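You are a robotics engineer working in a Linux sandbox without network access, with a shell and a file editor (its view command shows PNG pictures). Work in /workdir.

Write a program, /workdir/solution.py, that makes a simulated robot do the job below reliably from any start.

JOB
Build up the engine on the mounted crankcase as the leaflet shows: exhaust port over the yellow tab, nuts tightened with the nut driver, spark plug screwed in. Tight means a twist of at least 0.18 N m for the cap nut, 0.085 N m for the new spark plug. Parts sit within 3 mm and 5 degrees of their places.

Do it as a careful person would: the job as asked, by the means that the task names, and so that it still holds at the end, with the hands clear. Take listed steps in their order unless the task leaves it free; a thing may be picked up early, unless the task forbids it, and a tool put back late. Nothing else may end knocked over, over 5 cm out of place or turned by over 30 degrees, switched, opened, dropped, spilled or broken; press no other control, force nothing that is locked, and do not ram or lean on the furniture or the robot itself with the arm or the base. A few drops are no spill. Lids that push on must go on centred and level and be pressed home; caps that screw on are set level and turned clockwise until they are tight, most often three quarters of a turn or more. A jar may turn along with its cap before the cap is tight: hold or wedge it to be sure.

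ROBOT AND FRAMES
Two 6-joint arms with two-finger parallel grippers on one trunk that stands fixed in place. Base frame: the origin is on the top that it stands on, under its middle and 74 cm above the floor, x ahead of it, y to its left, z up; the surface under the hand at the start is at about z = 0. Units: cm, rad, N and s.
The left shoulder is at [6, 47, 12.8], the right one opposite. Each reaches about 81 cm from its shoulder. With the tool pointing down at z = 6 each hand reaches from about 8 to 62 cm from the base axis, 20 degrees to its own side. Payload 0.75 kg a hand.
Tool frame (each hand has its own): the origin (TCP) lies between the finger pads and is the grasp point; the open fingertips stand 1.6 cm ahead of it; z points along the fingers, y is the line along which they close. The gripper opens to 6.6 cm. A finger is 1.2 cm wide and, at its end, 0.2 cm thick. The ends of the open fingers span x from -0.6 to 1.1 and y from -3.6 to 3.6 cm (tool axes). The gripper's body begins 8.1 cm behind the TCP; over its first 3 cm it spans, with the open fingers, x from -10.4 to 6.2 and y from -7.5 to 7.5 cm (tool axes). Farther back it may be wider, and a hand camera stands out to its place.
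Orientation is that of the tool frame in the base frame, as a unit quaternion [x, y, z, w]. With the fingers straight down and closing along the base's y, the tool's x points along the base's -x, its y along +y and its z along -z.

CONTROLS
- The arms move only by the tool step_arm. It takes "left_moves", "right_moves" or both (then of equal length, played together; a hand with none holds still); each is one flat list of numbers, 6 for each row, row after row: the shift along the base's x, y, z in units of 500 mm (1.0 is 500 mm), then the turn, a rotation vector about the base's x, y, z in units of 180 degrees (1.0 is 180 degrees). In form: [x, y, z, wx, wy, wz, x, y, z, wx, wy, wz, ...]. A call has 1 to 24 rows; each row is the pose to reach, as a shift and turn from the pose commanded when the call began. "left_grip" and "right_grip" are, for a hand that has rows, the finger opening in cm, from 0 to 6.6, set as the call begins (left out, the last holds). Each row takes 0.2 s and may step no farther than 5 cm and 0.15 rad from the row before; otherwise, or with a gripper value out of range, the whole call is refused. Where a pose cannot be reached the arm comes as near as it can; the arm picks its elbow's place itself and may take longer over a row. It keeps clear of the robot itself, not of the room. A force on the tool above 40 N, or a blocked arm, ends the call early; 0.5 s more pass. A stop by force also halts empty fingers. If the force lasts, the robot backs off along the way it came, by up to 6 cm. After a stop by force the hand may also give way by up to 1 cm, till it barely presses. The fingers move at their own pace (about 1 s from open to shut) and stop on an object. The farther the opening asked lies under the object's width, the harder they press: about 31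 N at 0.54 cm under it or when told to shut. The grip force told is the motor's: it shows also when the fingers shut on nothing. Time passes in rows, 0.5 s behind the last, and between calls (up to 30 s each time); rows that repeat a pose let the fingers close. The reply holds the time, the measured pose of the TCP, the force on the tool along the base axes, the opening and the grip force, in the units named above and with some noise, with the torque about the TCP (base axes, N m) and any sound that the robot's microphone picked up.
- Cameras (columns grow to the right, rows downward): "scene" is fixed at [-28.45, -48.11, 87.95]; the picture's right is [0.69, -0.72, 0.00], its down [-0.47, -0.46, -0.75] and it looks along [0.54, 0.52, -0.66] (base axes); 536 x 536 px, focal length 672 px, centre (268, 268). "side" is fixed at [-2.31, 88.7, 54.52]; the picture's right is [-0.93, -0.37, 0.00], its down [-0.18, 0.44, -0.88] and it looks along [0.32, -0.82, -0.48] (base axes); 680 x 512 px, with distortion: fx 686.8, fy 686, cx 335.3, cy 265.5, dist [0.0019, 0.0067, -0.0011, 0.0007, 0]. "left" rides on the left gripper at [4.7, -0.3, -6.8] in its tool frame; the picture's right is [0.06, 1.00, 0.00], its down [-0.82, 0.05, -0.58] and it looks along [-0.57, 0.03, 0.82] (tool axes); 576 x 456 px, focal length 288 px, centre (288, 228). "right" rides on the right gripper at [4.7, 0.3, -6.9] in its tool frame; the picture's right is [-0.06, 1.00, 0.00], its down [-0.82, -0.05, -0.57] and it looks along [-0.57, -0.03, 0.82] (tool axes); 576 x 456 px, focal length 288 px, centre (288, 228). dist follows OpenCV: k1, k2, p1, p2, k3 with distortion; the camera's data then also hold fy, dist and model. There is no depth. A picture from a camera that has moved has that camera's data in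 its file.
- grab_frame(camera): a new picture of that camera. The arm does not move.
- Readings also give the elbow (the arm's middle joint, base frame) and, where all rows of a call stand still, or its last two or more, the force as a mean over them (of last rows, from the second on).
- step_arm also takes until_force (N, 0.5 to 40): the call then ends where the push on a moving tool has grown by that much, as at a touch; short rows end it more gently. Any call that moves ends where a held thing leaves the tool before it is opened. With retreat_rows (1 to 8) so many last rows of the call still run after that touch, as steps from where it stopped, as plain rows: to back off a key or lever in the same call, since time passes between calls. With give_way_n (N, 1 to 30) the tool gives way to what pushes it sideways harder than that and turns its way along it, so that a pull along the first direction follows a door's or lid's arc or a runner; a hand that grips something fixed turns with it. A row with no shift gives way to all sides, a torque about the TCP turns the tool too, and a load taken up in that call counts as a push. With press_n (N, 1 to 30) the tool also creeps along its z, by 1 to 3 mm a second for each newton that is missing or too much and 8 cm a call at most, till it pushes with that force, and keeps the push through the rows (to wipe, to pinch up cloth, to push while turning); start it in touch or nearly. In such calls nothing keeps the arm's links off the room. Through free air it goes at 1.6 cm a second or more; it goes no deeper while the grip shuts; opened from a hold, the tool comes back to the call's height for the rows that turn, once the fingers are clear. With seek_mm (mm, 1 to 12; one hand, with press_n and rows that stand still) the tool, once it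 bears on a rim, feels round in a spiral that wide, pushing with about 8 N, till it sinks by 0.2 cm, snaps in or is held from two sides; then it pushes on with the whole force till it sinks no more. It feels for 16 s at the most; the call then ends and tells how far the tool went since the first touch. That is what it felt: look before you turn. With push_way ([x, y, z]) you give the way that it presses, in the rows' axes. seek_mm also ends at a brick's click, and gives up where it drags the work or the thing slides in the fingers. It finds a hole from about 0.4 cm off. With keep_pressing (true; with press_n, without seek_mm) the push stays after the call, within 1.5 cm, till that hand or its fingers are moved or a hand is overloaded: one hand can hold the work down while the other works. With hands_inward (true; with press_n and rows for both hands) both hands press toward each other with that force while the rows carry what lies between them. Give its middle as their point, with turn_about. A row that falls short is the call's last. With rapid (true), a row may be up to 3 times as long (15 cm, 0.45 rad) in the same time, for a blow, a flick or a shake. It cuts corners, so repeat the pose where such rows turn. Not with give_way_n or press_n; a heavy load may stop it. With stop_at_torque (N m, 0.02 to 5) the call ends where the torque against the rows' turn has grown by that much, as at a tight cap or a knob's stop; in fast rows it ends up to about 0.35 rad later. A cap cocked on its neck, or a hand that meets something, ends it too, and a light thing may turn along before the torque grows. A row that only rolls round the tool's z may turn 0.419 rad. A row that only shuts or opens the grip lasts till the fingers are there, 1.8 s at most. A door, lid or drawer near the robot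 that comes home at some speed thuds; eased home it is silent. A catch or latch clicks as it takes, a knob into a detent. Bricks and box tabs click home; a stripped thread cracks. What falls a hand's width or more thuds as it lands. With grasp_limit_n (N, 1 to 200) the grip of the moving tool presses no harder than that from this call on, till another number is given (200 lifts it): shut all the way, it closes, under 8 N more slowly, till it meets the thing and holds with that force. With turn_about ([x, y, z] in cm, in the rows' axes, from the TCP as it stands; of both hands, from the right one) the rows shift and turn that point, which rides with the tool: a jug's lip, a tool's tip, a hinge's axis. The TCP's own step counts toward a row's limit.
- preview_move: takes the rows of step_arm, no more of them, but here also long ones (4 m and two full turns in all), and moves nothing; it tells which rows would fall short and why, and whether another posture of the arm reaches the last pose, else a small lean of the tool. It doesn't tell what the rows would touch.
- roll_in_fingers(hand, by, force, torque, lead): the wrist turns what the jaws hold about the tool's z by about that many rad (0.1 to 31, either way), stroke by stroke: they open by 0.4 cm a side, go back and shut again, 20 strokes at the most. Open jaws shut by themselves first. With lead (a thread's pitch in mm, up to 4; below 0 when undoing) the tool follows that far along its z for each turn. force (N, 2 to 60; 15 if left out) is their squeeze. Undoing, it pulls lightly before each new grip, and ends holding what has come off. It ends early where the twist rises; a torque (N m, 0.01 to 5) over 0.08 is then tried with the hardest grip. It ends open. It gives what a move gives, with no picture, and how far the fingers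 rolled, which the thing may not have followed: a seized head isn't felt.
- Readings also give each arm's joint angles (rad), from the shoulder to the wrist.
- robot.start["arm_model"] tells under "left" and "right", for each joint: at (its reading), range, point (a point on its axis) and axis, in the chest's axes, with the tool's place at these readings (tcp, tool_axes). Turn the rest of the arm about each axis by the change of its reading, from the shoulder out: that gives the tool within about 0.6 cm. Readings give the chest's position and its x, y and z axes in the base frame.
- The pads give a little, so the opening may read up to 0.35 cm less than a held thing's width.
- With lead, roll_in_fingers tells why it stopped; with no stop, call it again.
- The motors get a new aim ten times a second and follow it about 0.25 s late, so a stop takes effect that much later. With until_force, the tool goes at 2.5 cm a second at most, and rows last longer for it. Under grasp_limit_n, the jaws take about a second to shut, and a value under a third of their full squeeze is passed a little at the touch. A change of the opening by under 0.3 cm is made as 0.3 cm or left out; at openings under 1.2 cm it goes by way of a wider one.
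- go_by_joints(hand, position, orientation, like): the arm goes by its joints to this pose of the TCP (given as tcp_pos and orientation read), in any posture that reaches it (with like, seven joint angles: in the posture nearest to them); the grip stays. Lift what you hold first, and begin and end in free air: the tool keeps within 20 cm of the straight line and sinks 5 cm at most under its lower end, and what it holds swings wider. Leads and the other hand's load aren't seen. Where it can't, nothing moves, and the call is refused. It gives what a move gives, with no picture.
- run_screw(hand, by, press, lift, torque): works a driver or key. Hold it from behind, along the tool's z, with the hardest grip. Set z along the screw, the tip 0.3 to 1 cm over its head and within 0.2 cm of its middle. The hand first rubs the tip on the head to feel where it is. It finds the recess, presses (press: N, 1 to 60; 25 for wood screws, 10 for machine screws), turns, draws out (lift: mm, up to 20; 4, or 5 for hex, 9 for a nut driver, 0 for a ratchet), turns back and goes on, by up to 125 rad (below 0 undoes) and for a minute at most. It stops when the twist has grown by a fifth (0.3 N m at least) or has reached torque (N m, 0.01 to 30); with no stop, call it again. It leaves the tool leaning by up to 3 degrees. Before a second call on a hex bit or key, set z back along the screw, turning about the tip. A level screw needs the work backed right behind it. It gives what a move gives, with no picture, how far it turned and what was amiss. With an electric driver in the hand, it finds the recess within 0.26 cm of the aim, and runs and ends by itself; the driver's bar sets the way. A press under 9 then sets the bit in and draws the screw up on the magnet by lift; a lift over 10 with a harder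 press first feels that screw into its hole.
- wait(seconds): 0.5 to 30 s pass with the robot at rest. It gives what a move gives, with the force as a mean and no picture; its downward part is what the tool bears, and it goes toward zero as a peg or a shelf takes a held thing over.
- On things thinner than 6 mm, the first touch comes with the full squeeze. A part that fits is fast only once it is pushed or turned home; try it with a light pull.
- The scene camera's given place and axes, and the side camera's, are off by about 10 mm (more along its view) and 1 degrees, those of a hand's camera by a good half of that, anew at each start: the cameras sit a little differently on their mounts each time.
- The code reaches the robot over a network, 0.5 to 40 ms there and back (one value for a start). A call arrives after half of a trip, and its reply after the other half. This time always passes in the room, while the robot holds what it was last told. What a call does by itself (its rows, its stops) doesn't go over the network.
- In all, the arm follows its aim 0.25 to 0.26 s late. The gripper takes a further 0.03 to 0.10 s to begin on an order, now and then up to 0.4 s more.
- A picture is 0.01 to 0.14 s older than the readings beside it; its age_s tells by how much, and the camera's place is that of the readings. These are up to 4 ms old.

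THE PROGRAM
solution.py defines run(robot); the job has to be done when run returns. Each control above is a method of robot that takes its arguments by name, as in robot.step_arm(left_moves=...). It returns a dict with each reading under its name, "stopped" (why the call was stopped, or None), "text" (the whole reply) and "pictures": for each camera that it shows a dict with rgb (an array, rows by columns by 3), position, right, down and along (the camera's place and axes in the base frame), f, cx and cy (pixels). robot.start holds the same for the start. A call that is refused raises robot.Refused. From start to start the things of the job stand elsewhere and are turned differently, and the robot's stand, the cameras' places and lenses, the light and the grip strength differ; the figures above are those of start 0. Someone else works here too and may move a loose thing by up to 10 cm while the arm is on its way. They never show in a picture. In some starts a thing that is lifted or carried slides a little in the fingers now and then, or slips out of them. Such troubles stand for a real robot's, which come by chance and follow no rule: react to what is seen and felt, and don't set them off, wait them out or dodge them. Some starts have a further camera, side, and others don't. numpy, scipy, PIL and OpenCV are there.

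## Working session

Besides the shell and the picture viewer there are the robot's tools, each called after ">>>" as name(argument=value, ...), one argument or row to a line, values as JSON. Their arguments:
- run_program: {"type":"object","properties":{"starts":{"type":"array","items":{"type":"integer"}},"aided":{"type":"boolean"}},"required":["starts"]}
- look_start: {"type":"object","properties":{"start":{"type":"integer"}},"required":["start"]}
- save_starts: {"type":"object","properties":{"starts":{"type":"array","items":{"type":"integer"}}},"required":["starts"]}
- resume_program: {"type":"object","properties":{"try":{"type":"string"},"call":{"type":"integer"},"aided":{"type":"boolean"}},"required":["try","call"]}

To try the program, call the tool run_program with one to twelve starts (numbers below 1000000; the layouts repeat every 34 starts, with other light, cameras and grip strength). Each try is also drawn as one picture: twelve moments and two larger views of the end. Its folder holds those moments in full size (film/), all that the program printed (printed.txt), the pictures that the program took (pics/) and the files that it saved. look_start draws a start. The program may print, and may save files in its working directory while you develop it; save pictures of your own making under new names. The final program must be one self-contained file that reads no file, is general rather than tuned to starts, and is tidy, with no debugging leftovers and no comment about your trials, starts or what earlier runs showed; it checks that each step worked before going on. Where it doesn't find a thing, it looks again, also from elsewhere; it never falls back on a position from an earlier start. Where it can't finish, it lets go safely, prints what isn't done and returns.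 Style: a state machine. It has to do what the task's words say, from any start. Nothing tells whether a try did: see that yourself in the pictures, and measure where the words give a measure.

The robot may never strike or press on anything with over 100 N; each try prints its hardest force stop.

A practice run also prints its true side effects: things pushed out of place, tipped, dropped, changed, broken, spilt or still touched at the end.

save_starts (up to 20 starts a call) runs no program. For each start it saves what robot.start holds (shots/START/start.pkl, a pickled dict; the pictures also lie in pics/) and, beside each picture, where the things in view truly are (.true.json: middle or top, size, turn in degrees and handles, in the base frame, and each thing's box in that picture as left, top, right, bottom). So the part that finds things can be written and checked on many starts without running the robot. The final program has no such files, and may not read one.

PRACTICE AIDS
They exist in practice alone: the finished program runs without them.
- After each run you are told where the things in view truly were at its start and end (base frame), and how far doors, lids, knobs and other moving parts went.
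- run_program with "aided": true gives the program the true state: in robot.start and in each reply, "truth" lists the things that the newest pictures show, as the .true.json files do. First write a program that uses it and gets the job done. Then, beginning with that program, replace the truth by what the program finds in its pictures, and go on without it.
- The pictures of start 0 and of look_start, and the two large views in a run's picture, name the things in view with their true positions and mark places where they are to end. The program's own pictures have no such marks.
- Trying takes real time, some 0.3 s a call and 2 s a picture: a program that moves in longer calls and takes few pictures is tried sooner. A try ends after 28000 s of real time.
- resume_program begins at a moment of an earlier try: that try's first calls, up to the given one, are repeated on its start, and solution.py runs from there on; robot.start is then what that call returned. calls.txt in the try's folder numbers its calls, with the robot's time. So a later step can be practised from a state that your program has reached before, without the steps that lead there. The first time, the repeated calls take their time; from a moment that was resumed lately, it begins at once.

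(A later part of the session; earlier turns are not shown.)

```bash
cd /workdir; cat src/a_geometry.py src/b_arm.py src/c_view.py
```

```text
"""Builds up the blower engine: gaskets, barrel, head, cap nuts and spark plug.

Lengths are in cm and angles in rad. The arms' readings are off by some degrees, so the program first
calibrates both arms from hand-camera pictures; all planning is then done in that calibrated frame.
"""
import collections
import itertools

import cv2
import numpy as np
from scipy import ndimage
from scipy.sparse import csgraph
from scipy.spatial.transform import Rotation

# ----------------------------------------------------------------------------- geometry

X, Y, Z = np.eye(3)
DEG = np.pi / 180


def vec(*values):
    return np.array(values, float)


def norm(v):
    return np.linalg.norm(v, axis=-1)


def unit(v):
    return v / (norm(v)[..., None] + 1e-12)


def turn(w):
    """Rotation matrix of a rotation vector."""
    return cv2.Rodrigues(np.array(w, float))[0]


def turn_of(R):
    """Rotation vector of a rotation matrix."""
    return Rotation.from_matrix(R).as_rotvec()


def wrap(angle, period=2 * np.pi):
    return (angle + period / 2) % period - period / 2


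def skew(v):
    return np.cross(np.eye(3), v[..., None, :])


class Pose:
    """A rigid transform: position p and axes R (as columns)."""

    def __init__(self, p=(0, 0, 0), R=np.eye(3)):
        self.p, self.R = np.array(p, float), np.array(R, float)

    def __matmul__(self, other):
        return Pose(self(other.p), self.R @ other.R)

    def __call__(self, points):
        return np.asarray(points, float) @ self.R.T + self.p

    def local(self, points):
        return (np.asarray(points, float) - self.p) @ self.R

    def inv(self):
        return Pose(-self.p @ self.R, self.R.T)

    def moved(self, shift, rotation=(0, 0, 0)):
        """Shifted and turned about its own origin, along the parent's axes."""
        return Pose(self.p + shift, turn(rotation) @ self.R)

    def raised(self, height):
        return self.moved(height * Z)

    def to(self, other):
        """The shift and turn that lead to the other pose."""
        return np.r_[other.p - self.p, turn_of(other.R @ self.R.T)]

    @property
    def yaw(self):
        return np.arctan2(self.R[1, 0], self.R[0, 0])

    @property
    def tilt(self):
        return np.arccos(np.clip(self.R[2, 2], -1, 1))


def upright(p, yaw=0.0):
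    return Pose(p, turn(yaw * Z))


def about(centre, angle, rise=0.0):
    """A turn about the upright through a point."""
    return upright(centre + rise * Z, angle) @ Pose(-centre)


def axes_along(direction):
    """Axes whose z lies along a direction and whose y is level."""
    return turn(np.arctan2(direction[1], direction[0]) * Z) @ turn(np.arctan2(norm(direction[:2]), direction[2]) * Y)


def pointing_down(yaw, pitch=0.0, lean=0.0):
    """Tool axes with the fingers down; the camera is on the side opposite to yaw."""
    return turn(yaw * Z) @ turn(pitch * Y) @ turn(lean * X) @ np.diag([-1.0, 1.0, -1.0])


def box_points(low, high, gap=2.0):
    axes = [np.linspace(a, b, 2 + int((b - a) / gap)) for a, b in zip(low, high)]
    points = np.array(list(itertools.product(*axes)))
    return points[np.any((points == low) | (points == high), 1)]


def jacobian(function, x, step=1e-3):
    """How the pose function(x) shifts and turns with each element of x."""
    here = function(x)
    return np.array([here.to(function(x + step * e)) for e in np.eye(len(x))]).T / step


# ----------------------------------------------------------------------------- arms

UPPER_ARM, ELBOW_BEND, FOREARM, HAND = np.hypot(30, 6), np.arctan2(6, 30), 30.0, 19.97
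# Plans keep within these limits; a move that has been begun may pass them by the leeway.
JOINT_LOW = vec(-1.3, -1.75, 0.42, -2.95, 0.25, -2.92)
JOINT_HIGH = vec(2.2, 1.17, 3.0, 2.95, 2.13, 2.92)
LEEWAY = vec(0.04, 0.04, 0.12, 0.04, 0.04, 0.04)
# How far each joint trails its aim as it turns down or up: a constant, and a part for each link that gravity pulls on.
FRICTION_LAG = DEG * np.array([
    [(-0.2, 0, 0, 0), (-0.85, -1.6, -0.75, -0.35), (0.3, 0, -1.25, -0.34), (-0.15, 0, 0, 0), (-0.15, 0, 0, -0.13), (-0.17, 0, 0, 0)],
    [(0.14, 0, 0, 0), (0.35, -0.64, -0.2, -0.05), (0.45, 0, -0.45, -0.11), (0.2, 0, 0, 0), (0.19, 0, 0, -0.24), (0.2, 0, 0, 0)]])
OPEN = 6.6


class Trouble(Exception):
    """A step did not work out."""


class Arm:
    """One arm: its calibrated kinematics and its moves.

    q are joint angles as they are read. The calibration holds the joints' offsets (0:6), the shift and turn of
    the hand camera on its mount (6:12), and the shift and tilt of the arm's base (12:17).
    """

    def __init__(self, robot, side):
        self.robot, self.side = robot, side
        self.sign = -1 if side == "left" else 1
        self.shoulder = vec(6, -47 * self.sign, 12.8)
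        self.calibration = np.zeros(17)
        self.bias = np.zeros(3)
        self.friction = FRICTION_LAG.copy()
        self.take_readings(robot.start)
        self.aim = self.read
        self.mount = self.read.inv() @ camera_pose(robot.start["pictures"][side])

    # kinematics

    def links(self, q):
        """Elbow, wrist and tool pose of the ideal arm."""
        waist, slope = turn(self.sign * q[0] * Z), q[1] + q[2]
        elbow = self.shoulder + UPPER_ARM * waist @ vec(np.sin(q[1] + ELBOW_BEND), 0, np.cos(q[1] + ELBOW_BEND))
        fore = waist @ turn(slope * Y)
        wrist = elbow + FOREARM * fore[:, 2]
        R = fore @ turn(self.sign * q[3] * Z) @ turn(q[4] * Y) @ turn(self.sign * q[5] * Z)
        return elbow, wrist, Pose(wrist + HAND * R[:, 2], R)

    def ideal_pose(self, q):
        return self.links(q)[2]

    def ideal_joints(self, pose):
        wrist = pose.p - HAND * pose.R[:, 2] - self.shoulder
        waist = np.arctan2(wrist[1], wrist[0])
        cosine = np.clip((wrist @ wrist - UPPER_ARM ** 2 - FOREARM ** 2) / (2 * UPPER_ARM * FOREARM), -1, 1)
        bend = np.arccos(cosine)
        slope = np.arctan2(norm(wrist[:2]), wrist[2]) - np.arctan2(FOREARM * np.sin(bend), UPPER_ARM + FOREARM * cosine)
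        M = (turn(waist * Z) @ turn((slope + bend) * Y)).T @ pose.R
        return vec(self.sign * waist, slope - ELBOW_BEND, bend + ELBOW_BEND, self.sign * np.arctan2(M[1, 2], M[0, 2]),
                   np.arccos(np.clip(M[2, 2], -1, 1)), self.sign * np.arctan2(M[2, 1], -M[2, 0]))

    def base_error(self, calibration):
        R = turn(np.r_[calibration[15:17], 0])
        return Pose(self.shoulder + calibration[12:15] - R @ self.shoulder, R)

    def tool_at(self, q, calibration=None):
        c = self.calibration if calibration is None else calibration
        return self.base_error(c) @ self.ideal_pose(q + c[:6])

    def camera_on_tool(self, calibration=None):
        c = self.calibration if calibration is None else calibration
        return self.mount.moved(c[6:9], c[9:12])

    def camera_at(self, q, calibration=None):
        return self.tool_at(q, calibration) @ self.camera_on_tool(calibration)

    def joints_for(self, tool):
        return self.ideal_joints(self.base_error(self.calibration).inv() @ tool) - self.calibration[:6]

    def to_spare(self, tool):
        """How far each joint is from its limits at a pose."""
        q = self.joints_for(tool)
        return np.minimum(q - JOINT_LOW, JOINT_HIGH - q)

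    def reaches(self, tool, margin=0.0):
        return bool(np.all(self.to_spare(tool) > margin))

    def lag_band(self, q):
        """The lags between which friction holds each joint still."""
        hand = turn((q[1] + q[2]) * Y) @ turn(q[3] * Z) @ turn(q[4] * Y)
        return self.friction @ vec(1, np.sin(q[1] + ELBOW_BEND), np.sin(q[1] + q[2]), hand[0, 2])

    @property
    def tool(self):
        return self.tool_at(self.q)

    # readings

    def take_readings(self, reply):
        """The joint readings give the better orientation, the pose reading the better position."""
        angles = np.array(reply[self.side + "_joint angles"], float)[[0, 1, 3, 4, 5, 6]]
        self.read = Pose(reply[self.side + "_tcp_pos"] + self.bias, self.ideal_pose(angles).R)
        self.q = self.ideal_joints(self.read)
        self.width = reply[self.side + "_width"]
        self.torque = reply[self.side + "_moment"][2]
        self.force = np.array(reply[self.side + "_wrist_force"], float)
        self.reply = reply

    def learn_bias(self, views):
        """Parts the camera's given place on the tool from a constant offset in the pose readings."""
        rates = np.concatenate([np.c_[view.read.R, np.eye(3)] for view in views])
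        found = np.linalg.lstsq(rates, np.concatenate([view.given.p - view.read.p for view in views]), rcond=None)[0]
        self.mount = Pose(found[:3], Rotation.from_matrix([view.read.R.T @ view.given.R for view in views]).mean().as_matrix())
        self.aim, self.bias = self.aim.moved(found[3:] - self.bias), found[3:]
        self.take_readings(self.reply)

    def call(self, control, **arguments):
        """Calls a control that leaves the arm's aim where the arm ends."""
        self.take_readings(getattr(self.robot, control)(**arguments))
        return self.reply

    def look(self):
        return View(self, self.robot.grab_frame(camera=self.side)["pictures"][self.side])

    # moves

    def play(self, aims, grip=None, **options):
        """Plays ideal tool poses as rows. Returns why the arm was stopped, or None."""
        for first in range(0, len(aims), 20):
            chunk = aims[first:first + 20]
            rows = np.array([self.aim.to(aim) for aim in chunk]) / vec(50, 50, 50, np.pi, np.pi, np.pi)
            arguments = {self.side + "_moves": rows.ravel().tolist(), **options}
            if grip is not None and first == 0:
                arguments[self.side + "_grip"] = float(np.clip(grip, 0, OPEN))
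            stopped = self.call("step_arm", **arguments)["stopped"]
            self.aim = self.read if stopped else chunk[-1]
            if stopped:
                return stopped
        return None

    def follow(self, path, grip=None, insist=False, wait=0, rest=0, **options):
        """Runs through joint angles, each joint aimed ahead by the lag that its friction causes."""
        lag = self.ideal_joints(self.aim) - self.q
        beyond = (lag - np.clip(lag, *self.lag_band(self.q))) * insist
        aims, last = [self.aim], self.q
        for q in path:
            low, high = self.lag_band(q) + (np.minimum(beyond, 0), np.maximum(beyond, 0))
            lag, last = np.clip(lag + 10 * (q - last), low, high), q
            aims += steps_between(aims[-1], self.ideal_pose(q + lag), 4.9, 0.44 if options.get("rapid") else 0.147)
        stretched = bool(last[2] < 0.65)
        return self.play(aims[:1] * wait + aims[1:] + aims[-1:] * max(rest, stretched), grip, **options)

    def swing(self, tool, grip=None, pace=1.0):
        """Goes to a pose by the joints, through free air."""
        start, goal = self.q, self.joints_for(tool)
        fine = np.linspace(start, goal, 61)
        poses = [self.ideal_pose(q) for q in fine]
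        effort = np.r_[0, np.cumsum([max(norm(d[:3]) / 4.2, norm(d[3:]) / 0.135) + 1e-6
                                     for d in (a.to(b) for a, b in zip(poses, poses[1:]))])] / pace
        count = int(np.ceil(effort[-1]))
        marks = np.r_[np.linspace(0, 1, count + 1)[1:-1], 1 - 0.35 / count, 1] * effort[-1]
        path = [start + (goal - start) * s for s in np.interp(marks, effort, np.linspace(0, 1, 61))]
        if self.follow(path, grip, rest=1):
            raise Trouble("the %s arm was stopped on its way" % self.side)
        lag = self.ideal_joints(self.aim) - self.q
        for j in np.flatnonzero(abs(goal - start) > 3 * DEG):
            way = int(goal[j] > start[j])
            self.friction[way, j, 0] += 0.12 * np.clip(lag[j] - self.lag_band(self.q)[way, j], -0.6 * DEG, 0.6 * DEG)
        self.regain()

    def glide(self, tool, step=1.5, via=(), **options):
        """Goes to a pose in straight lines. Returns why the arm was stopped, or None."""
        corners = [self.tool, *via, tool]
        return self.follow([self.joints_for(pose) for start, end in zip(corners, corners[1:])
                            for pose in steps_between(start, end, step, 0.12)], **options)

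    def lift(self, tool, step, via=()):
        """Glides up to a pose in free air."""
        if self.glide(tool, step, via):
            raise Trouble("the %s hand was stopped on its way up" % self.side)
        self.regain()

    def settle(self, tool, point, within=0.1, tries=4):
        """Nudges the joints, the light ones by preference, till a point of the tool is over its place."""
        tip, scale = Pose(point), vec(within, within, 0.2, 1.2 * DEG, 1.2 * DEG, 0.6 * DEG)
        for attempt in range(tries + 1):
            miss = (self.tool @ tip).to(tool @ tip)
            trace("   miss", miss[:3], miss[3:] / DEG)
            if (norm(miss[:2]) < within * (1 + 0.15 * attempt) and abs(miss[5]) < 1.0 * DEG) or attempt == tries:
                return
            J, wanted = jacobian(lambda q: self.tool_at(q) @ tip, self.q) / scale[:, None], miss * (1, 1, 0, 1, 1, 1) / scale
            for free in ([0, 3, 4, 5], [0, 2, 3, 4, 5], [0, 1, 2, 3, 4, 5]):
                change = np.zeros(6)
                change[free] = np.linalg.lstsq(J[:, free], wanted, rcond=None)[0]
                if norm(J @ change - wanted) < 1.1:
                    break
            self.follow([self.q + np.where(abs(change) > 0.04 * DEG, change, 0)], insist=True, rest=1)

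    def lower(self, tool, point, within, via=()):
        """Glides down to a pose, insists if a point of the tool stays too high, and centres that point."""
        for insist in (False, True, True):
            if self.tool(point)[2] - tool(point)[2] > 0.1 and self.glide(tool, 0.55, () if insist else via, insist=insist):
                raise Trouble("the %s hand met something on its way down" % self.side)
        self.regain()
        self.settle(tool, point, within)

    def twist(self, tool, centre, angle, step=0.14, sink=0.0, **options):
        """Turns the hand from a pose, clockwise about the upright through a point; it eases in and out."""
        count = max(1, int(np.ceil(abs(angle) / step)))
        shares = np.linspace(0, 1, count + 1)[1:]
        if count > 1 and step > 0.15:
            shares = np.r_[0.35 / count, (shares[:-1] + shares[1:]) / 2 - 0.15 / count, 1 - 0.25 / count, 1]
        path = [self.joints_for(about(centre, -share * angle, -share * sink) @ tool) for share in shares]
        return self.follow(path, **options, **({"rapid": True} if step > 0.15 else {}))

    def press(self, force, **options):
        """Creeps down till it pushes with the force."""
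        self.play([self.aim] * 2, press_n=force, push_way=[0, 0, -1], **options)
        self.anchor()

    def anchor(self):
        """Makes the arm's aim known again after a stop, or a control that moved it by itself."""
        aim, before = self.ideal_pose(self.q + self.lag_band(self.q).mean(0)), self.tool
        self.call("go_by_joints", hand=self.side, position=(aim.p - self.bias).tolist(),
                  orientation=Rotation.from_matrix(aim.R).as_quat().tolist(), like=list(self.reply[self.side + "_joint angles"]))
        self.aim = aim
        trace("   anchor", before.to(self.tool)[:3], before.to(self.tool)[3:] / DEG)

    def regain(self):
        """Anchors the aim if the arm stands farther from it than friction explains."""
        lag = self.ideal_joints(self.aim) - self.q
        if abs(lag - np.clip(lag, *self.lag_band(self.q))).max() > 1.1 * DEG:
            trace("   regain", (lag - np.clip(lag, *self.lag_band(self.q))) / DEG)
            self.anchor()

    def set_grip(self, width, force=None):
        options = {} if force is None else {"grasp_limit_n": force}
        self.play([self.aim] * (1 if force is None else 5), width, **options)


def steps_between(start, goal, shift, angle):
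    """Poses on the straight way to the goal, no farther apart than given."""
    way = start.to(goal)
    count = max(1, int(np.ceil(max(norm(way[:3]) / shift, norm(way[3:]) / angle))))
    return [start.moved(way[:3] * k / count, way[3:] * k / count) for k in range(1, count + 1)]


# ----------------------------------------------------------------------------- pictures

FOCAL, CENTRE, COLUMNS, ROWS = 288.0, vec(287.5, 227.5), 576, 456
LENS = np.array([[FOCAL, 0, CENTRE[0]], [0, FOCAL, CENTRE[1]], [0, 0, 1]])
PIXELS = np.stack(np.meshgrid(np.arange(COLUMNS), np.arange(ROWS)), -1).astype(np.float32)
TIP_Z = 1.6
TIP = vec(0.35, 0, TIP_Z)


def hand_at(point, yaw, pitch=0.0, lean=0.0):
    """The tool pose that has the middle of the fingertips at a point."""
    R = pointing_down(yaw, pitch, lean)
    return Pose(point - R @ TIP, R)


def pivot(angle):
    """A turn about the line between the fingertips, in the tool's frame."""
    return Pose(TIP, turn(angle * Y)) @ Pose(-TIP)


def camera_pose(picture):
    u, _, vt = np.linalg.svd(np.array([picture["right"], picture["down"], picture["along"]], float).T)
    return Pose(picture["position"], u @ vt)


def project(camera, points):
    local = camera.local(points)
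    return FOCAL * local[..., :2] / np.maximum(local[..., 2:], 0.5) + CENTRE


def sample(image, pixels):
    """The image's values at pixel places (rows by columns by 2)."""
    pixels = np.asarray(pixels, np.float32)
    return cv2.remap(image, pixels[..., 0], pixels[..., 1], cv2.INTER_LINEAR, borderMode=cv2.BORDER_REPLICATE)


def finger_edges(width, side):
    """Start and end of a finger's three outer edges as its camera sees them (tool frame)."""
    inner, outer = side * width / 2, side * (width / 2 + 0.11)
    top, low = vec(0.854, inner, TIP_Z), vec(-0.161, inner, TIP_Z)
    back = vec(0.854, outer, TIP_Z)
    along_back, along_low = vec(0.191, side * 0.467, -1), vec(-0.36, side * 0.1, -1)
    return [(back + 0.15 * along_back, back + 3.0 * along_back),
            (low + 0.2 * (top - low), top + 0.15 * (low - top)),
            (low + 4.5 * along_low, low + 0.2 * along_low)]


class View:
    """A picture of a hand camera, with the arm's posture when it was taken."""

    def __init__(self, arm, picture):
        self.arm, self.width = arm, arm.width
        self.rgb = np.ascontiguousarray(picture["rgb"], np.uint8)
        self.read, self.given = arm.read.moved(-arm.bias), camera_pose(picture)
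        self.place()

    def place(self, margin=5):
        """Takes the camera's pose and the fingers' outline from the arm's calibration."""
        self.q = self.arm.ideal_joints(self.given @ self.arm.mount.inv())
        self.tool, self.camera = self.arm.tool_at(self.q), self.arm.camera_at(self.q)
        hidden = np.zeros((ROWS, COLUMNS), np.uint8)
        for side in (-1, 1):
            (back, far_back), _, (far_low, low) = (project(self.arm.camera_on_tool(), np.array(edge))
                                                   for edge in finger_edges(self.width, side))
            knuckle = far_back + 0.15 * (far_back - back)
            outline = [back - 0.06 * (far_back - back), knuckle, knuckle + (side * 200, -12), knuckle + (side * 900, 200),
                       low + 4 * (far_low - low), low - 0.05 * (far_low - low)]
            cv2.fillPoly(hidden, [np.round(outline).astype(np.int32)], 1)
        self.free = 1 - cv2.dilate(hidden, np.ones((2 * margin + 1,) * 2, np.uint8))
        self.free[[0, 1, -2, -1]] = self.free[:, [0, 1, -2, -1]] = 0

    def project(self, points):
        return project(self.camera, points)

    def shows(self, pixels):
        column, row = np.moveaxis(np.clip(np.round(pixels), 0, (COLUMNS - 1, ROWS - 1)).astype(int), -1, 0)
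        return self.free[row, column] > 0

    def rays(self, pixels):
        return unit(np.concatenate([(pixels - CENTRE) / FOCAL, np.ones_like(pixels[..., :1])], -1) @ self.camera.R.T)

    def weight(self):
        """How well each pixel shows the table: steeply from above is best."""
        steep = np.maximum(-self.rays(PIXELS[4::8, 4::8])[..., 2] - 0.45, 0).astype(np.float32) / 0.55
        return cv2.resize(steep, (COLUMNS, ROWS)) * self.free

    def colours(self, points):
        """The logarithms of the colours at points."""
        return np.log(sample(self.rgb, self.project(points)[None])[0] + 12.0)

    def paint(self, image, points, value):
        """Fills what the hull of some points covers."""
        points = points[self.camera.local(points)[:, 2] > 1]
        if len(points) > 2:
            cv2.fillConvexPoly(image, cv2.convexHull(self.project(points).round().astype(np.int32)), value)


def find_edges(image, pixels, normals, reach, polarity=0):
    """How far along each normal the best edge lies, and its contrast. Polarity 1 asks for dark to light."""
    steps = np.arange(-reach - 1.5, reach + 1.6, 0.5)
    along = normals[:, ::-1] * (1, -1)
    profile = sum(sample(image, (pixels + k * along)[:, None] + steps[:, None] * normals[:, None]).astype(np.float32)
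                  for k in (-1, 0, 1)) / 3
    rise = profile[:, 4:] - profile[:, :-4]
    contrast = np.maximum(polarity * rise.mean(-1), 0) if polarity else np.sqrt((rise ** 2).mean(-1))
    left, middle, right = contrast[:, :-2], contrast[:, 1:-1], contrast[:, 2:]
    steps = steps[3:-3]
    score = np.where((middle >= left) & (middle > right), np.sqrt(middle) * np.exp(-0.5 * (steps / reach) ** 2), 0)
    pick = np.arange(len(pixels)), score.argmax(1)
    bend = np.minimum(left[pick] - 2 * middle[pick] + right[pick], -1e-3)
    return steps[pick[1]] + np.clip(0.25 * (left[pick] - right[pick]) / bend, -0.3, 0.3), middle[pick] * (score[pick] > 0)


def image_normals(camera, points, tangents):
    pixels = project(camera, points)
    along = unit(project(camera, points + 0.05 * tangents) - pixels)
    return pixels, along[:, ::-1] * (1, -1)


def pixel_gradient(camera, points):
    """How the pixel of each point moves with the point (n by 2 by 3)."""
    local = camera.local(points)
    depth = np.maximum(local[:, 2], 0.5)[:, None]
    return FOCAL / depth[..., None] * (camera.R.T[:2] - (local[:, :2] / depth)[..., None] * camera.R[:, 2])
```

```bash
cd /workdir; cat src/d_calibrate.py src/e_outline.py src/f_things.py
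```

```text
# ----------------------------------------------------------------------------- calibration

CALIBRATION_SPREAD = np.r_[vec(1, 0.7, 0.7, 3, 3, 3) * DEG, [0.6] * 3, [0.5 * DEG] * 3, [0.12] * 3, [0.25 * DEG] * 2]


def table_mask(rgb):
    red, green, blue = np.moveaxis(cv2.GaussianBlur(rgb, (0, 0), 1).astype(np.float32) + 1, -1, 0)
    return ((green > 1.06 * red) & (green < 1.7 * red) & (green > 1.04 * blue) & (green > 50)).astype(np.uint8)


def feature_tracks(views):
    """Spots seen in several views, each as a list of (view, pixel, whether it lies on the table top)."""
    sift, matcher = cv2.SIFT_create(contrastThreshold=0.008, enable_precise_upscale=True), cv2.BFMatcher()
    pixels, looks, on_table, parent = [], [], [], {}
    for view in views:
        grey = cv2.cvtColor(view.rgb, cv2.COLOR_RGB2GRAY)
        spots, descriptors = sift.detectAndCompute(grey, cv2.erode(view.free, np.ones((9, 9))))
        room = cv2.distanceTransform(table_mask(view.rgb), cv2.DIST_L2, 3)
        pixels.append(np.array([s.pt for s in spots]))
        looks.append(descriptors)
        on_table.append([room[int(s.pt[1]), int(s.pt[0])] > 1.5 * s.size + 2 for s in spots])

    def root(item):
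        while parent.setdefault(item, item) != item:
            item = parent[item]
        return item

    for a, b in itertools.combinations([k for k in range(len(views)) if len(pixels[k]) > 12], 2):
        pairs = np.array([(m.queryIdx, m.trainIdx) for m, rival in matcher.knnMatch(looks[a], looks[b], k=2)
                          if m.distance < 0.75 * rival.distance])
        if len(pairs) >= 12:
            _, agree = cv2.findEssentialMat(pixels[a][pairs[:, 0]], pixels[b][pairs[:, 1]], LENS, cv2.RANSAC, 0.999, 0.8, 300)
            if agree is not None and agree.sum() >= 10:
                for i, j in pairs[agree.ravel() > 0]:
                    parent[root((a, i))] = root((b, j))
    tracks = {}
    for k, i in list(parent):
        tracks.setdefault(root((k, i)), []).append((k, pixels[k][i], on_table[k][i]))
    return [track for track in tracks.values() if len({k for k, _, _ in track}) == len(track)]


def rough_mount(arm, width, image):
    """The shift of the camera on its mount that puts the open fingers' tips where the picture shows them."""
    grey = cv2.GaussianBlur(image[..., 1], (0, 0), 1)
    dark = cv2.morphologyEx((grey < 0.55 * np.median(grey[:150])).astype(np.uint8), cv2.MORPH_OPEN, np.ones((3, 3)))
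    labels, tips = cv2.connectedComponents(dark)[1], []
    for columns in (slice(60, 280), slice(296, 516)):
        half = labels[:, columns]
        rows, cols = np.nonzero(half == 1 + np.bincount(half[300:].ravel(), minlength=2)[1:].argmax())
        if not len(rows):
            raise Trouble("the %s camera does not show the fingers" % arm.side)
        tips.append((columns.start + cols[rows == rows.min()].mean(), rows.min() - 1))
    corners, shift = np.array([(0.854, side * (width / 2 + 0.11), TIP_Z) for side in (-1, 1)]), np.zeros(3)
    for _ in range(4):
        camera = arm.mount.moved(shift)
        shift += np.linalg.lstsq(pixel_gradient(camera, corners).reshape(4, 3), (project(camera, corners) - tips).ravel(),
                                 rcond=None)[0]
    return shift


def fit_mount(arm, outlines):
    """Fits the camera's mount to the fingers' edges in (opening, picture) pairs. Returns its information matrix."""
    arm.calibration[6:12] = np.r_[rough_mount(arm, *outlines[0]), 0, 0, 0]
    for reach in (8, 6, 4, 3, 2, 2):
        camera, H = arm.camera_on_tool(), np.diag(CALIBRATION_SPREAD[6:12] ** -2)
        g = H @ arm.calibration[6:12]
        for (width, image), side in itertools.product(outlines, (-1, 1)):
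            inside = project(camera, vec(0.3, side * (width / 2 + 0.6), -0.4))
            for (start, end), count in zip(finger_edges(width, side), (20, 10, 20)):
                points = np.linspace(start, end, count)
                pixels, normals = image_normals(camera, points, unit(end - start))
                normals *= np.sign(((pixels - inside) * normals).sum(1))[:, None]
                offsets, contrast = find_edges(image, pixels, normals, reach, polarity=1)
                moves = np.einsum("ni,nij->nj", normals, pixel_gradient(camera, points))
                rates = np.c_[-moves, np.cross(moves, points - camera.p)]
                weight = (contrast > 15) * (5 / reach) ** 2 / (1 + (3 * offsets / reach) ** 2)
                H += rates.T * weight @ rates
                g -= rates.T * weight @ offsets
        arm.calibration[6:12] -= np.linalg.solve(H, g)
    return H


def calibrate(arms, views, finger_views):
    """Bundle adjustment of both arms' calibrations. Returns the spots' places and the median miss in pixels."""
    prior = np.diag(np.tile(CALIBRATION_SPREAD ** -2, 2))
    for k, arm in enumerate(arms):
        own = [view for view in views if view.arm is arm]
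        outlines = [(own[-1].width, np.percentile([view.rgb for view in own], 60, 0).astype(np.uint8))]
        outlines += [(view.width, view.rgb) for view in finger_views if view.arm is arm]
        arm.calibration = np.zeros(17)
        arm.learn_bias(own)
        prior[17 * k + 6:17 * k + 12, 17 * k + 6:17 * k + 12] = fit_mount(arm, outlines)
        for view in own:
            view.place()
    spots, flat, seen = [], [], []
    for track in feature_tracks(views):
        across = [np.eye(3) - np.outer(ray, ray) for ray in (views[k].rays(pixel) for k, pixel, _ in track)]
        if np.linalg.eigvalsh(sum(across))[0] > 0.015:
            spot = np.linalg.solve(sum(across), sum(m @ views[k].camera.p for m, (k, _, _) in zip(across, track)))
            if -8 < spot[2] < 30:
                seen += [(k, len(spots), *pixel) for k, pixel, _ in track]
                spots.append(spot)
                flat.append(all(on_table for _, _, on_table in track))
    if len(spots) < 60:
        raise Trouble("the pictures show too little to calibrate the arms")
    spots, flat, seen = np.array(spots), np.array(flat), np.array(seen)
    view_of, spot_of, pixels = seen[:, 0].astype(int), seen[:, 1].astype(int), seen[:, 2:]
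    owner = [arms.index(view.arm) for view in views]
    first = np.array([arm.calibration for arm in arms])
    state = first.copy()
    for step in range(26):
        scale = max(0.6, 20 * 0.7 ** step)
        if step % 6 == 0:
            twists = np.zeros((len(views), 6, 2, 17))
            for twist, view, k in zip(twists, views, owner):
                twist[:, k] = jacobian(lambda c: view.arm.camera_at(view.q, c), state[k])
        miss, by_spot, by_state = np.zeros((len(seen), 2)), np.zeros((len(seen), 2, 3)), np.zeros((len(seen), 2, 34))
        for index, (view, k) in enumerate(zip(views, owner)):
            rows, camera = view_of == index, view.arm.camera_at(view.q, state[k])
            points = spots[spot_of[rows]]
            miss[rows], by_spot[rows] = project(camera, points) - pixels[rows], pixel_gradient(camera, points)
            by_state[rows] = np.concatenate([-by_spot[rows], by_spot[rows] @ skew(points - camera.p)], 2) \
                @ twists[index].reshape(6, 34)
        weight = 2 * (1 + (norm(miss) / scale) ** 2) ** (-0.5 if step < 14 else -1)
        by_spot, by_state, wmiss = by_spot * weight[:, None, None], by_state * weight[:, None, None], miss * weight[:, None]
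        spot_h, spot_g, link = np.tile(np.eye(3) * 1e-3, (len(spots), 1, 1)), np.zeros((len(spots), 3)), np.zeros((len(spots), 34, 3))
        np.add.at(spot_h, spot_of, by_spot.transpose(0, 2, 1) @ by_spot)
        np.add.at(spot_g, spot_of, np.einsum("nij,ni->nj", by_spot, wmiss))
        np.add.at(link, spot_of, by_state.transpose(0, 2, 1) @ by_spot)
        level = flat * (20 / scale) ** 2 / (1 + (4 * spots[:, 2] / scale) ** 2) ** 2
        spot_h[:, 2, 2] += level
        spot_g[:, 2] += level * spots[:, 2]
        spot_h, rates = np.linalg.inv(spot_h), by_state.reshape(-1, 34)
        H = rates.T @ rates + prior - np.einsum("mij,mkj->ik", link @ spot_h, link)
        g = rates.T @ wmiss.ravel() + prior @ (state - first).ravel() - np.einsum("mij,mj->i", link @ spot_h, spot_g)
        change = -np.linalg.solve(H, g)
        state += change.reshape(2, 17)
        spots -= np.einsum("mij,mj->mi", spot_h, spot_g + change @ link)
    for arm, calibration in zip(arms, state):
        arm.calibration = calibration
    for view in views:
        view.place()
    worst = np.zeros(len(spots))
    np.maximum.at(worst, spot_of, norm(miss))
    return spots[worst < 1.0], float(np.median(norm(miss)))


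# ----------------------------------------------------------------------------- shapes and their outlines


class Fit(collections.namedtuple("Fit", "pose share count")):
    """A pose, the share of the visible outline that pictures bear out there, and the number of such points."""

    @property
    def merit(self):
        return self.share * self.count

    @property
    def trust(self):
        return self.merit / (self.count + 30)


def ring(radius, z, corners=24, centre=(0, 0)):
    """A regular polygon whose sides touch a circle; one side faces +y."""
    angles = np.pi / 2 + (np.arange(corners) + 0.5) * 2 * np.pi / corners
    return np.c_[centre + radius / np.cos(np.pi / corners) * np.c_[np.cos(angles), np.sin(angles)], np.full(corners, z)]


def square(half_x, half_y, z, rounding=0.0):
    if not rounding:
        return ring(1, z, 4) * (half_x, half_y, 1)
    points = ring(rounding, z)
    return points + np.sign(points) * (half_x - rounding, half_y - rounding, 0)


def block(low, high):
    """A box as a solid."""
    middle, half = np.add(low, high) / 2, np.subtract(high, low) / 2
    return [middle + square(half[0], half[1], z) for z in (-half[2], half[2])]


def turned(*profile, corners=24, centre=(0, 0)):
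    """The solids between successive (radius, height) pairs."""
    rings = [ring(radius, z, corners, centre) for radius, z in profile]
    return list(zip(rings, rings[1:]))


class Shape:
    """Convex solids, each between a lower and an upper ring of corners, and flat rings drawn on them as marks.

    Mute solids hide what lies behind them, but their own edges are not looked for.
    """

    def __init__(self, solids=(), marks=(), mute=(), gap=0.15):
        edges, self.planes = [], []
        for k, (low, high) in enumerate([*solids, *mute]):
            ahead = np.roll(low, -1, 0), np.roll(high, -1, 0)
            sides = unit(np.cross(ahead[0] - low, high - low))
            caps = [sign * unit(np.cross(rim, after).sum(0)) for sign, rim, after in zip((-1, 1), (low, high), ahead)]
            normals = np.r_[sides, caps]
            self.planes.append((normals, (normals * np.r_[low, low[:1], high[:1]]).sum(1)))
            if k < len(solids):
                edges += zip(low, high, np.roll(sides, 1, 0), sides)
                for rim, after, cap in zip((low, high), ahead, caps):
                    edges += zip(rim, after, sides, itertools.repeat(cap))
        for mark in marks:
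            edges += zip(mark, np.roll(mark, -1, 0), itertools.repeat(Z), itertools.repeat(-Z))
        samples, run = [], 0.0
        for start, end, one, other in edges:
            length = norm(end - start)
            samples += [(start + (end - start) * along / length, unit(end - start), one, other)
                        for along in np.arange((gap / 2 - run) % gap, length, gap)]
            run += length
        self.samples = np.array(samples).reshape(-1, 4, 3)

    def hides(self, points, eye):
        hidden = np.zeros(len(points), bool)
        for normals, offsets in self.planes:
            depth, rate = offsets - 0.02 - points @ normals.T, (eye - points) @ normals.T + 1e-9
            cut = depth / rate
            hidden |= np.where(rate < 0, cut, 0).max(1) < np.where(rate > 0, cut, 1).min(1)
        return hidden

    def outline(self, eye):
        """The points and tangents of the edges that show from an eye (in the shape's own frame)."""
        points, tangents, one, other = self.samples.transpose(1, 0, 2)
        facing = [((eye - points) * normals).sum(1) > 0 for normals in (one, other)]
        shown = np.flatnonzero(np.where((one * other).sum(1) < 0.9, facing[0] | facing[1], facing[0] != facing[1]))
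        shown = shown[~self.hides(points[shown], eye)]
        return points[shown], tangents[shown]


def match_outline(view, shape, pose, reach):
    """The outline's visible points with their normals in the picture, and the edges found along these."""
    points, tangents = shape.outline(pose.local(view.camera.p))
    points = pose(points)
    pixels, normals = image_normals(view.camera, points, tangents @ pose.R.T)
    shown = view.shows(pixels) & view.shows(pixels + min(reach, 3) * normals) & view.shows(pixels - min(reach, 3) * normals)
    if not shown.any():
        return points[:0], normals[:0], np.zeros(0), np.zeros(0)
    return (points[shown], normals[shown], *find_edges(view.rgb, pixels[shown], normals[shown], reach))


def fit_outline(views, shape, pose, spread, reaches=(6, 4, 2.5, 2), axes=np.eye(3)):
    """Moves a thing's pose till its outline lies on the edges in the views.

    spread is how far the pose may be off: shifts along and turns about the given axes.
    """
    frame = np.kron(np.eye(2), axes)
    first, stiffness = pose, frame / np.maximum(spread, 1e-4) ** 2 @ frame.T
    for reach in reaches:
        rates, offsets, strong = [], [], []
        for view in views:
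            points, normals, found, contrast = match_outline(view, shape, pose, reach)
            moves = np.einsum("ni,nij->nj", normals, pixel_gradient(view.camera, points))
            rates.append(np.c_[moves, np.cross(points - pose.p, moves)])
            offsets.append(found)
            strong.append(np.clip((contrast - 4) / 12, 0, 1))
        rates, offsets, strong = map(np.concatenate, (rates, offsets, strong))
        if len(offsets) < 12:
            return Fit(first, 0.0, 0.0)
        change, drift = np.zeros(6), first.to(pose)
        for scale in (reach, reach / 2, reach / 3, reach / 4):
            weight = strong / (1 + ((offsets - rates @ change) / scale) ** 2) ** 2 / max(scale, 1) ** 2
            change = np.linalg.solve(rates.T * weight @ rates + stiffness, rates.T * weight @ offsets - stiffness @ drift)
        pose = pose.moved(change[:3], change[3:])
    borne = strong * (abs(offsets - rates @ change) < 1.2)
    return Fit(pose, float(borne.mean()), float(borne.sum()))


# ----------------------------------------------------------------------------- the things of the job
# Each thing's frame has its origin in the middle of its underside and z along its axis.

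PLATE_TOP, DECK, PISTON_TOP, STUD_TOP = 0.8, 9.8, 12.5, 17.6
GASKET, BARREL, HEAD_PLATE, HEAD, NUT, PLUG, PLUG_THREAD, DRIVER = 0.15, 5.4, 1.22, 2.62, 1.45, 5.68, 1.09, 13.8
REST_TOP, STAND_FLOOR, STAND_TOP = 1.5, 1.6, 4.0
BARREL_SEAT = DECK + GASKET
HEAD_SEAT = BARREL_SEAT + BARREL + GASKET
NUT_SEAT = HEAD_SEAT + HEAD_PLATE
STUDS = 2.15 * np.array([(-1, -1), (1, 1), (-1, 1), (1, -1)])
# Weights on the logarithms of red, green and blue that bring out a colour.
YELLOW, GREEN, BROWN, TEAL, BRIGHT = vec(1, 1, -2), vec(-1.5, 2, -0.5), vec(2, -1.2, -0.8), vec(-2, 1, 1), vec(0.3, 0.3, 0.3)

Box = collections.namedtuple("Box", "pose low high")
Grip = collections.namedtuple("Grip", "height depths widths slack squeeze play")
Grasp = collections.namedtuple("Grasp", "tool width cost")
# How far a thing may lie off in the fingers: along the pads, across them and upward, then turned about these.
LOOSE_PLAY, SNUG_PLAY = vec(0.3, 0.1, 0.2, 0.02, 0.1, 0.03), vec(0.2, 0.03, 0.03, 0.005, 0.03, 0.01)


def box(half_x, half_y, bottom, top, centre=(0, 0)):
    return Box(Pose((*centre, 0)), (-half_x, -half_y, bottom), (half_x, half_y, top))


def flange(half, z, bore):
    return [square(half, half, z, 0.6), ring(bore, z)] + [ring(0.435, z, centre=stud) for stud in STUDS]


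def lying(radius, roll=0.0):
    """The resting pose of a thing on its side."""
    return Pose(radius * Z, turn(np.pi / 2 * X) @ turn(roll * Z))


def upside_down(height):
    return Pose(height * Z, turn(np.pi * X))


class Thing:
    """Something on the table, and where it is.

    shape is its outline and boxes its bulk; the first box has a flat top if it is a support. turns is how often the
    outline repeats round the axis, rests are the ways it can lie, and tints are (point, colour) marks that tell it
    from its like or tell its sides apart.
    """

    def __init__(self, name, shape, boxes, turns=1, rests=(Pose(),), tints=(), grip=None):
        self.name, self.shape, self.boxes, self.turns = name, shape, boxes, turns
        self.rests, self.tints, self.grip = rests, tints, grip
        self.pose = None
        self.points = np.concatenate([pose(box_points(low, high)) for pose, low, high in boxes])
        self.centre = (self.points.min(0) + self.points.max(0)) / 2 * Z
        self.radius = norm(self.points - self.centre).max()
        self.small = bool(self.radius < 3.5)

    def bulk(self):
        return [] if self.pose is None else [Box(self.pose @ pose, low, high) for pose, low, high in self.boxes]

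    def opening(self, grasp):
        return min(OPEN, grasp.width + self.grip.slack)

    def grasps(self):
        """Tool poses in the thing's frame. The fingers close across its axis, or on a small thing's ends."""
        height, depths, widths = self.grip[:3]
        count = self.turns * len(widths)
        for k, (shallow, depth) in itertools.product(range(count), enumerate(depths)):
            yaw, width = k * 2 * np.pi / count, widths[k % len(widths)]
            cost = 0.4 * shallow + 10 * (width - widths[0]) ** 2
            for pitch in range(-165, 181, 15):
                yield Grasp(hand_at(height * Z, yaw, pitch * DEG) @ Pose(depth * Z), width, cost)
            if self.centre[2] < 1 and self.small:
                for lean in (-np.pi / 2, np.pi / 2):
                    yield Grasp(hand_at(self.centre, yaw, 0, lean) @ Pose(depth * Z), 2 * self.centre[2], 1 + 0.4 * shallow)


def make_crankcase():
    """Its yellow tab is on the -x side."""
    body = [box(3.5, 2.4, 0, 8.2), box(4, 1.8, 2.2, 8.2), box(3, 3, 6, DECK), box(0.8, 1.5, 7.9, 9.1, (-3.8, 0)),
            box(1.6, 1.8, 2.8, 8, (0, -4.2)), box(2.6, 0.7, 3.5, 7.3, (0, -5.3)), box(0.9, 8.1, 4.5, 6.3),
            box(4.1, 1.7, 2.9, 7.9, (0, 4.6)), box(3.1, 1.7, 1.3, 9.5, (0, 4.6))]
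    shape = Shape([rod for stud in STUDS for rod in turned((0.345, DECK), (0.335, STUD_TOP), centre=stud)],
                  [square(3, 3, DECK, 0.6), ring(2.0, PISTON_TOP), square(5.75, 7, PLATE_TOP)],
                  [block(pose(low) + 0.2, pose(high) - 0.2) for pose, low, high in body]
                  + turned((1.95, DECK), (1.95, PISTON_TOP)), 0.28)
    boxes = [box(5.75, 7, 0, PLATE_TOP), *body, box(2, 2, DECK, PISTON_TOP), *(box(0.35, 0.35, DECK, STUD_TOP, at) for at in STUDS),
             *(box(0.55, 0.55, 0, 1.25, at) for at in itertools.product((-4.8, 4.8), (-6, 6)))]
    return Thing("crankcase", shape, boxes, 2, tints=[((-4.1, y, 9.05), YELLOW / 2) for y in (-1, 1)])


def make_board(name, half_x, half_y, top, marks=()):
    shape = Shape([block((-half_x, -half_y, 0), (half_x, half_y, top))], marks, gap=0.35)
    return Thing(name, shape, [box(half_x, half_y, 0, top)], 4 if half_x == half_y else 2, tints=[((0, half_y - 0.6, top), BROWN)])


def make_leaflet():
    """A card that rises from the -y edge of its foot and leans back toward +y."""
    slope = Pose((0, -9.65, 0), turn(-33 * DEG * X))
    return Thing("leaflet", Shape(marks=[square(21, 9.65, 0.15)], gap=0.6), [Box(slope, (-21, 0, 0), (21, 11, 32))], 2,
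                 tints=[((x, y, 0), sign * BRIGHT / 2) for x in (-19, 0, 19) for y, sign in ((-9, 1), (-11, -1))])


def make_gasket(name, bore, colour):
    tints = [((x, y, GASKET), colour / 4) for x, y in 2.55 * np.array([(1, 0), (0, 1), (-1, 0), (0, -1)])]
    return Thing(name, Shape(marks=flange(2.95, GASKET, bore), gap=0.2), [box(2.95, 2.95, 0, GASKET)], 4, tints=tints,
                 grip=Grip(GASKET / 2, (0.52,), (5.9,), 0.7, 14, LOOSE_PLAY))


def make_barrel():
    """Its exhaust port is on the -x side."""
    shape = Shape(marks=flange(3.0, BARREL, 2.04), mute=[block((-2.85, -2.85, 0), (2.85, 2.85, BARREL))], gap=0.2)
    return Thing("barrel", shape, [box(3, 3, 0, BARREL), box(0.6, 1.4, 0.5, 3, (-3.6, 0))], 4,
                 tints=[((-3.75, y, 2.6), BROWN / 2) for y in (-0.6, 0.6)], grip=Grip(4.1, (0.8,), (6.0,), 0.6, 200, LOOSE_PLAY))


def make_head():
    fins = []
    for k, y in itertools.product(range(4), (-0.72, 0, 0.72)):
        low, high = block((1.0, y - 0.07, HEAD_PLATE - 0.1), (2.95, y + 0.07, HEAD - 0.05))
        high[high[:, 0] > 2, 2] -= 0.35
        fins.append([upright((0, 0, 0), k * np.pi / 2)(rim) for rim in (low, high)])
    shape = Shape([(square(3, 3, 0, 0.62), square(3, 3, HEAD_PLATE, 0.62))] + turned((1.3, HEAD_PLATE - 0.1), (1.3, HEAD)),
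                  [ring(0.74, HEAD)] + flange(3, HEAD_PLATE, 1)[2:], fins, 0.2)
    boxes = [box(3, 3, 0, HEAD_PLATE), box(3, 0.8, 0, HEAD - 0.1), box(0.8, 3, 0, HEAD - 0.1), box(0.95, 0.95, 0, HEAD)]
    return Thing("head", shape, boxes, 4, grip=Grip(1.1, (0.5,), (6.0,), 0.6, 200, LOOSE_PLAY))


def make_nut(number):
    shape = Shape(turned((0.645, 0), (0.645, 1.15), corners=6) + turned((0.53, 1.15), (0.4, 1.42)), [ring(0.38, 0, 6)], gap=0.08)
    return Thing("cap nut %d" % number, shape, [box(0.7, 0.65, 0, NUT)], 6, (Pose(), lying(0.65), upside_down(NUT)),
                 grip=Grip(0.7, (0.3, 0.15, 0.0), (1.3, 1.5), 0.9, 200, SNUG_PLAY))


def make_plug():
    shape = Shape(turned((0.65, 0), (0.65, PLUG_THREAD)) + turned((0.93, PLUG_THREAD), (0.93, 1.3))
                  + turned((0.95, 1.3), (0.95, 2.38), corners=6) + turned((0.64, 2.38), (0.55, 4.9))
                  + turned((0.27, 4.9), (0.27, PLUG)), gap=0.12)
    return Thing("spark plug", shape, [box(0.65, 0.65, 0, PLUG), box(1, 0.95, PLUG_THREAD, 2.38)], 6, (lying(0.95),),
                 [((0, 0, 3.5), BRIGHT), ((0, 0, 0.6), -BRIGHT)], Grip(1.9, (0.45, 0.25), (1.9, 2.2), 1.4, 200, SNUG_PLAY * 2))


def make_driver():
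    shape = Shape(turned((0.95, 0), (0.95, 2.4), (0.39, 2.85), (0.39, 6))
                  + turned((0.7, 6), (1.29, 6.7), (1.29, 13.3), (1.04, DRIVER), corners=6), gap=0.2)
    return Thing("nut driver", shape, [box(0.9, 0.9, 0, 6), box(1.4, 1.3, 6, DRIVER)], 6, (lying(1.29), Pose()),
                 [((0, 0, z), TEAL / 2) for z in (8, 12)], Grip(8.0, (1.0,), (2.58, 2.98), 2.2, 200, LOOSE_PLAY))
```

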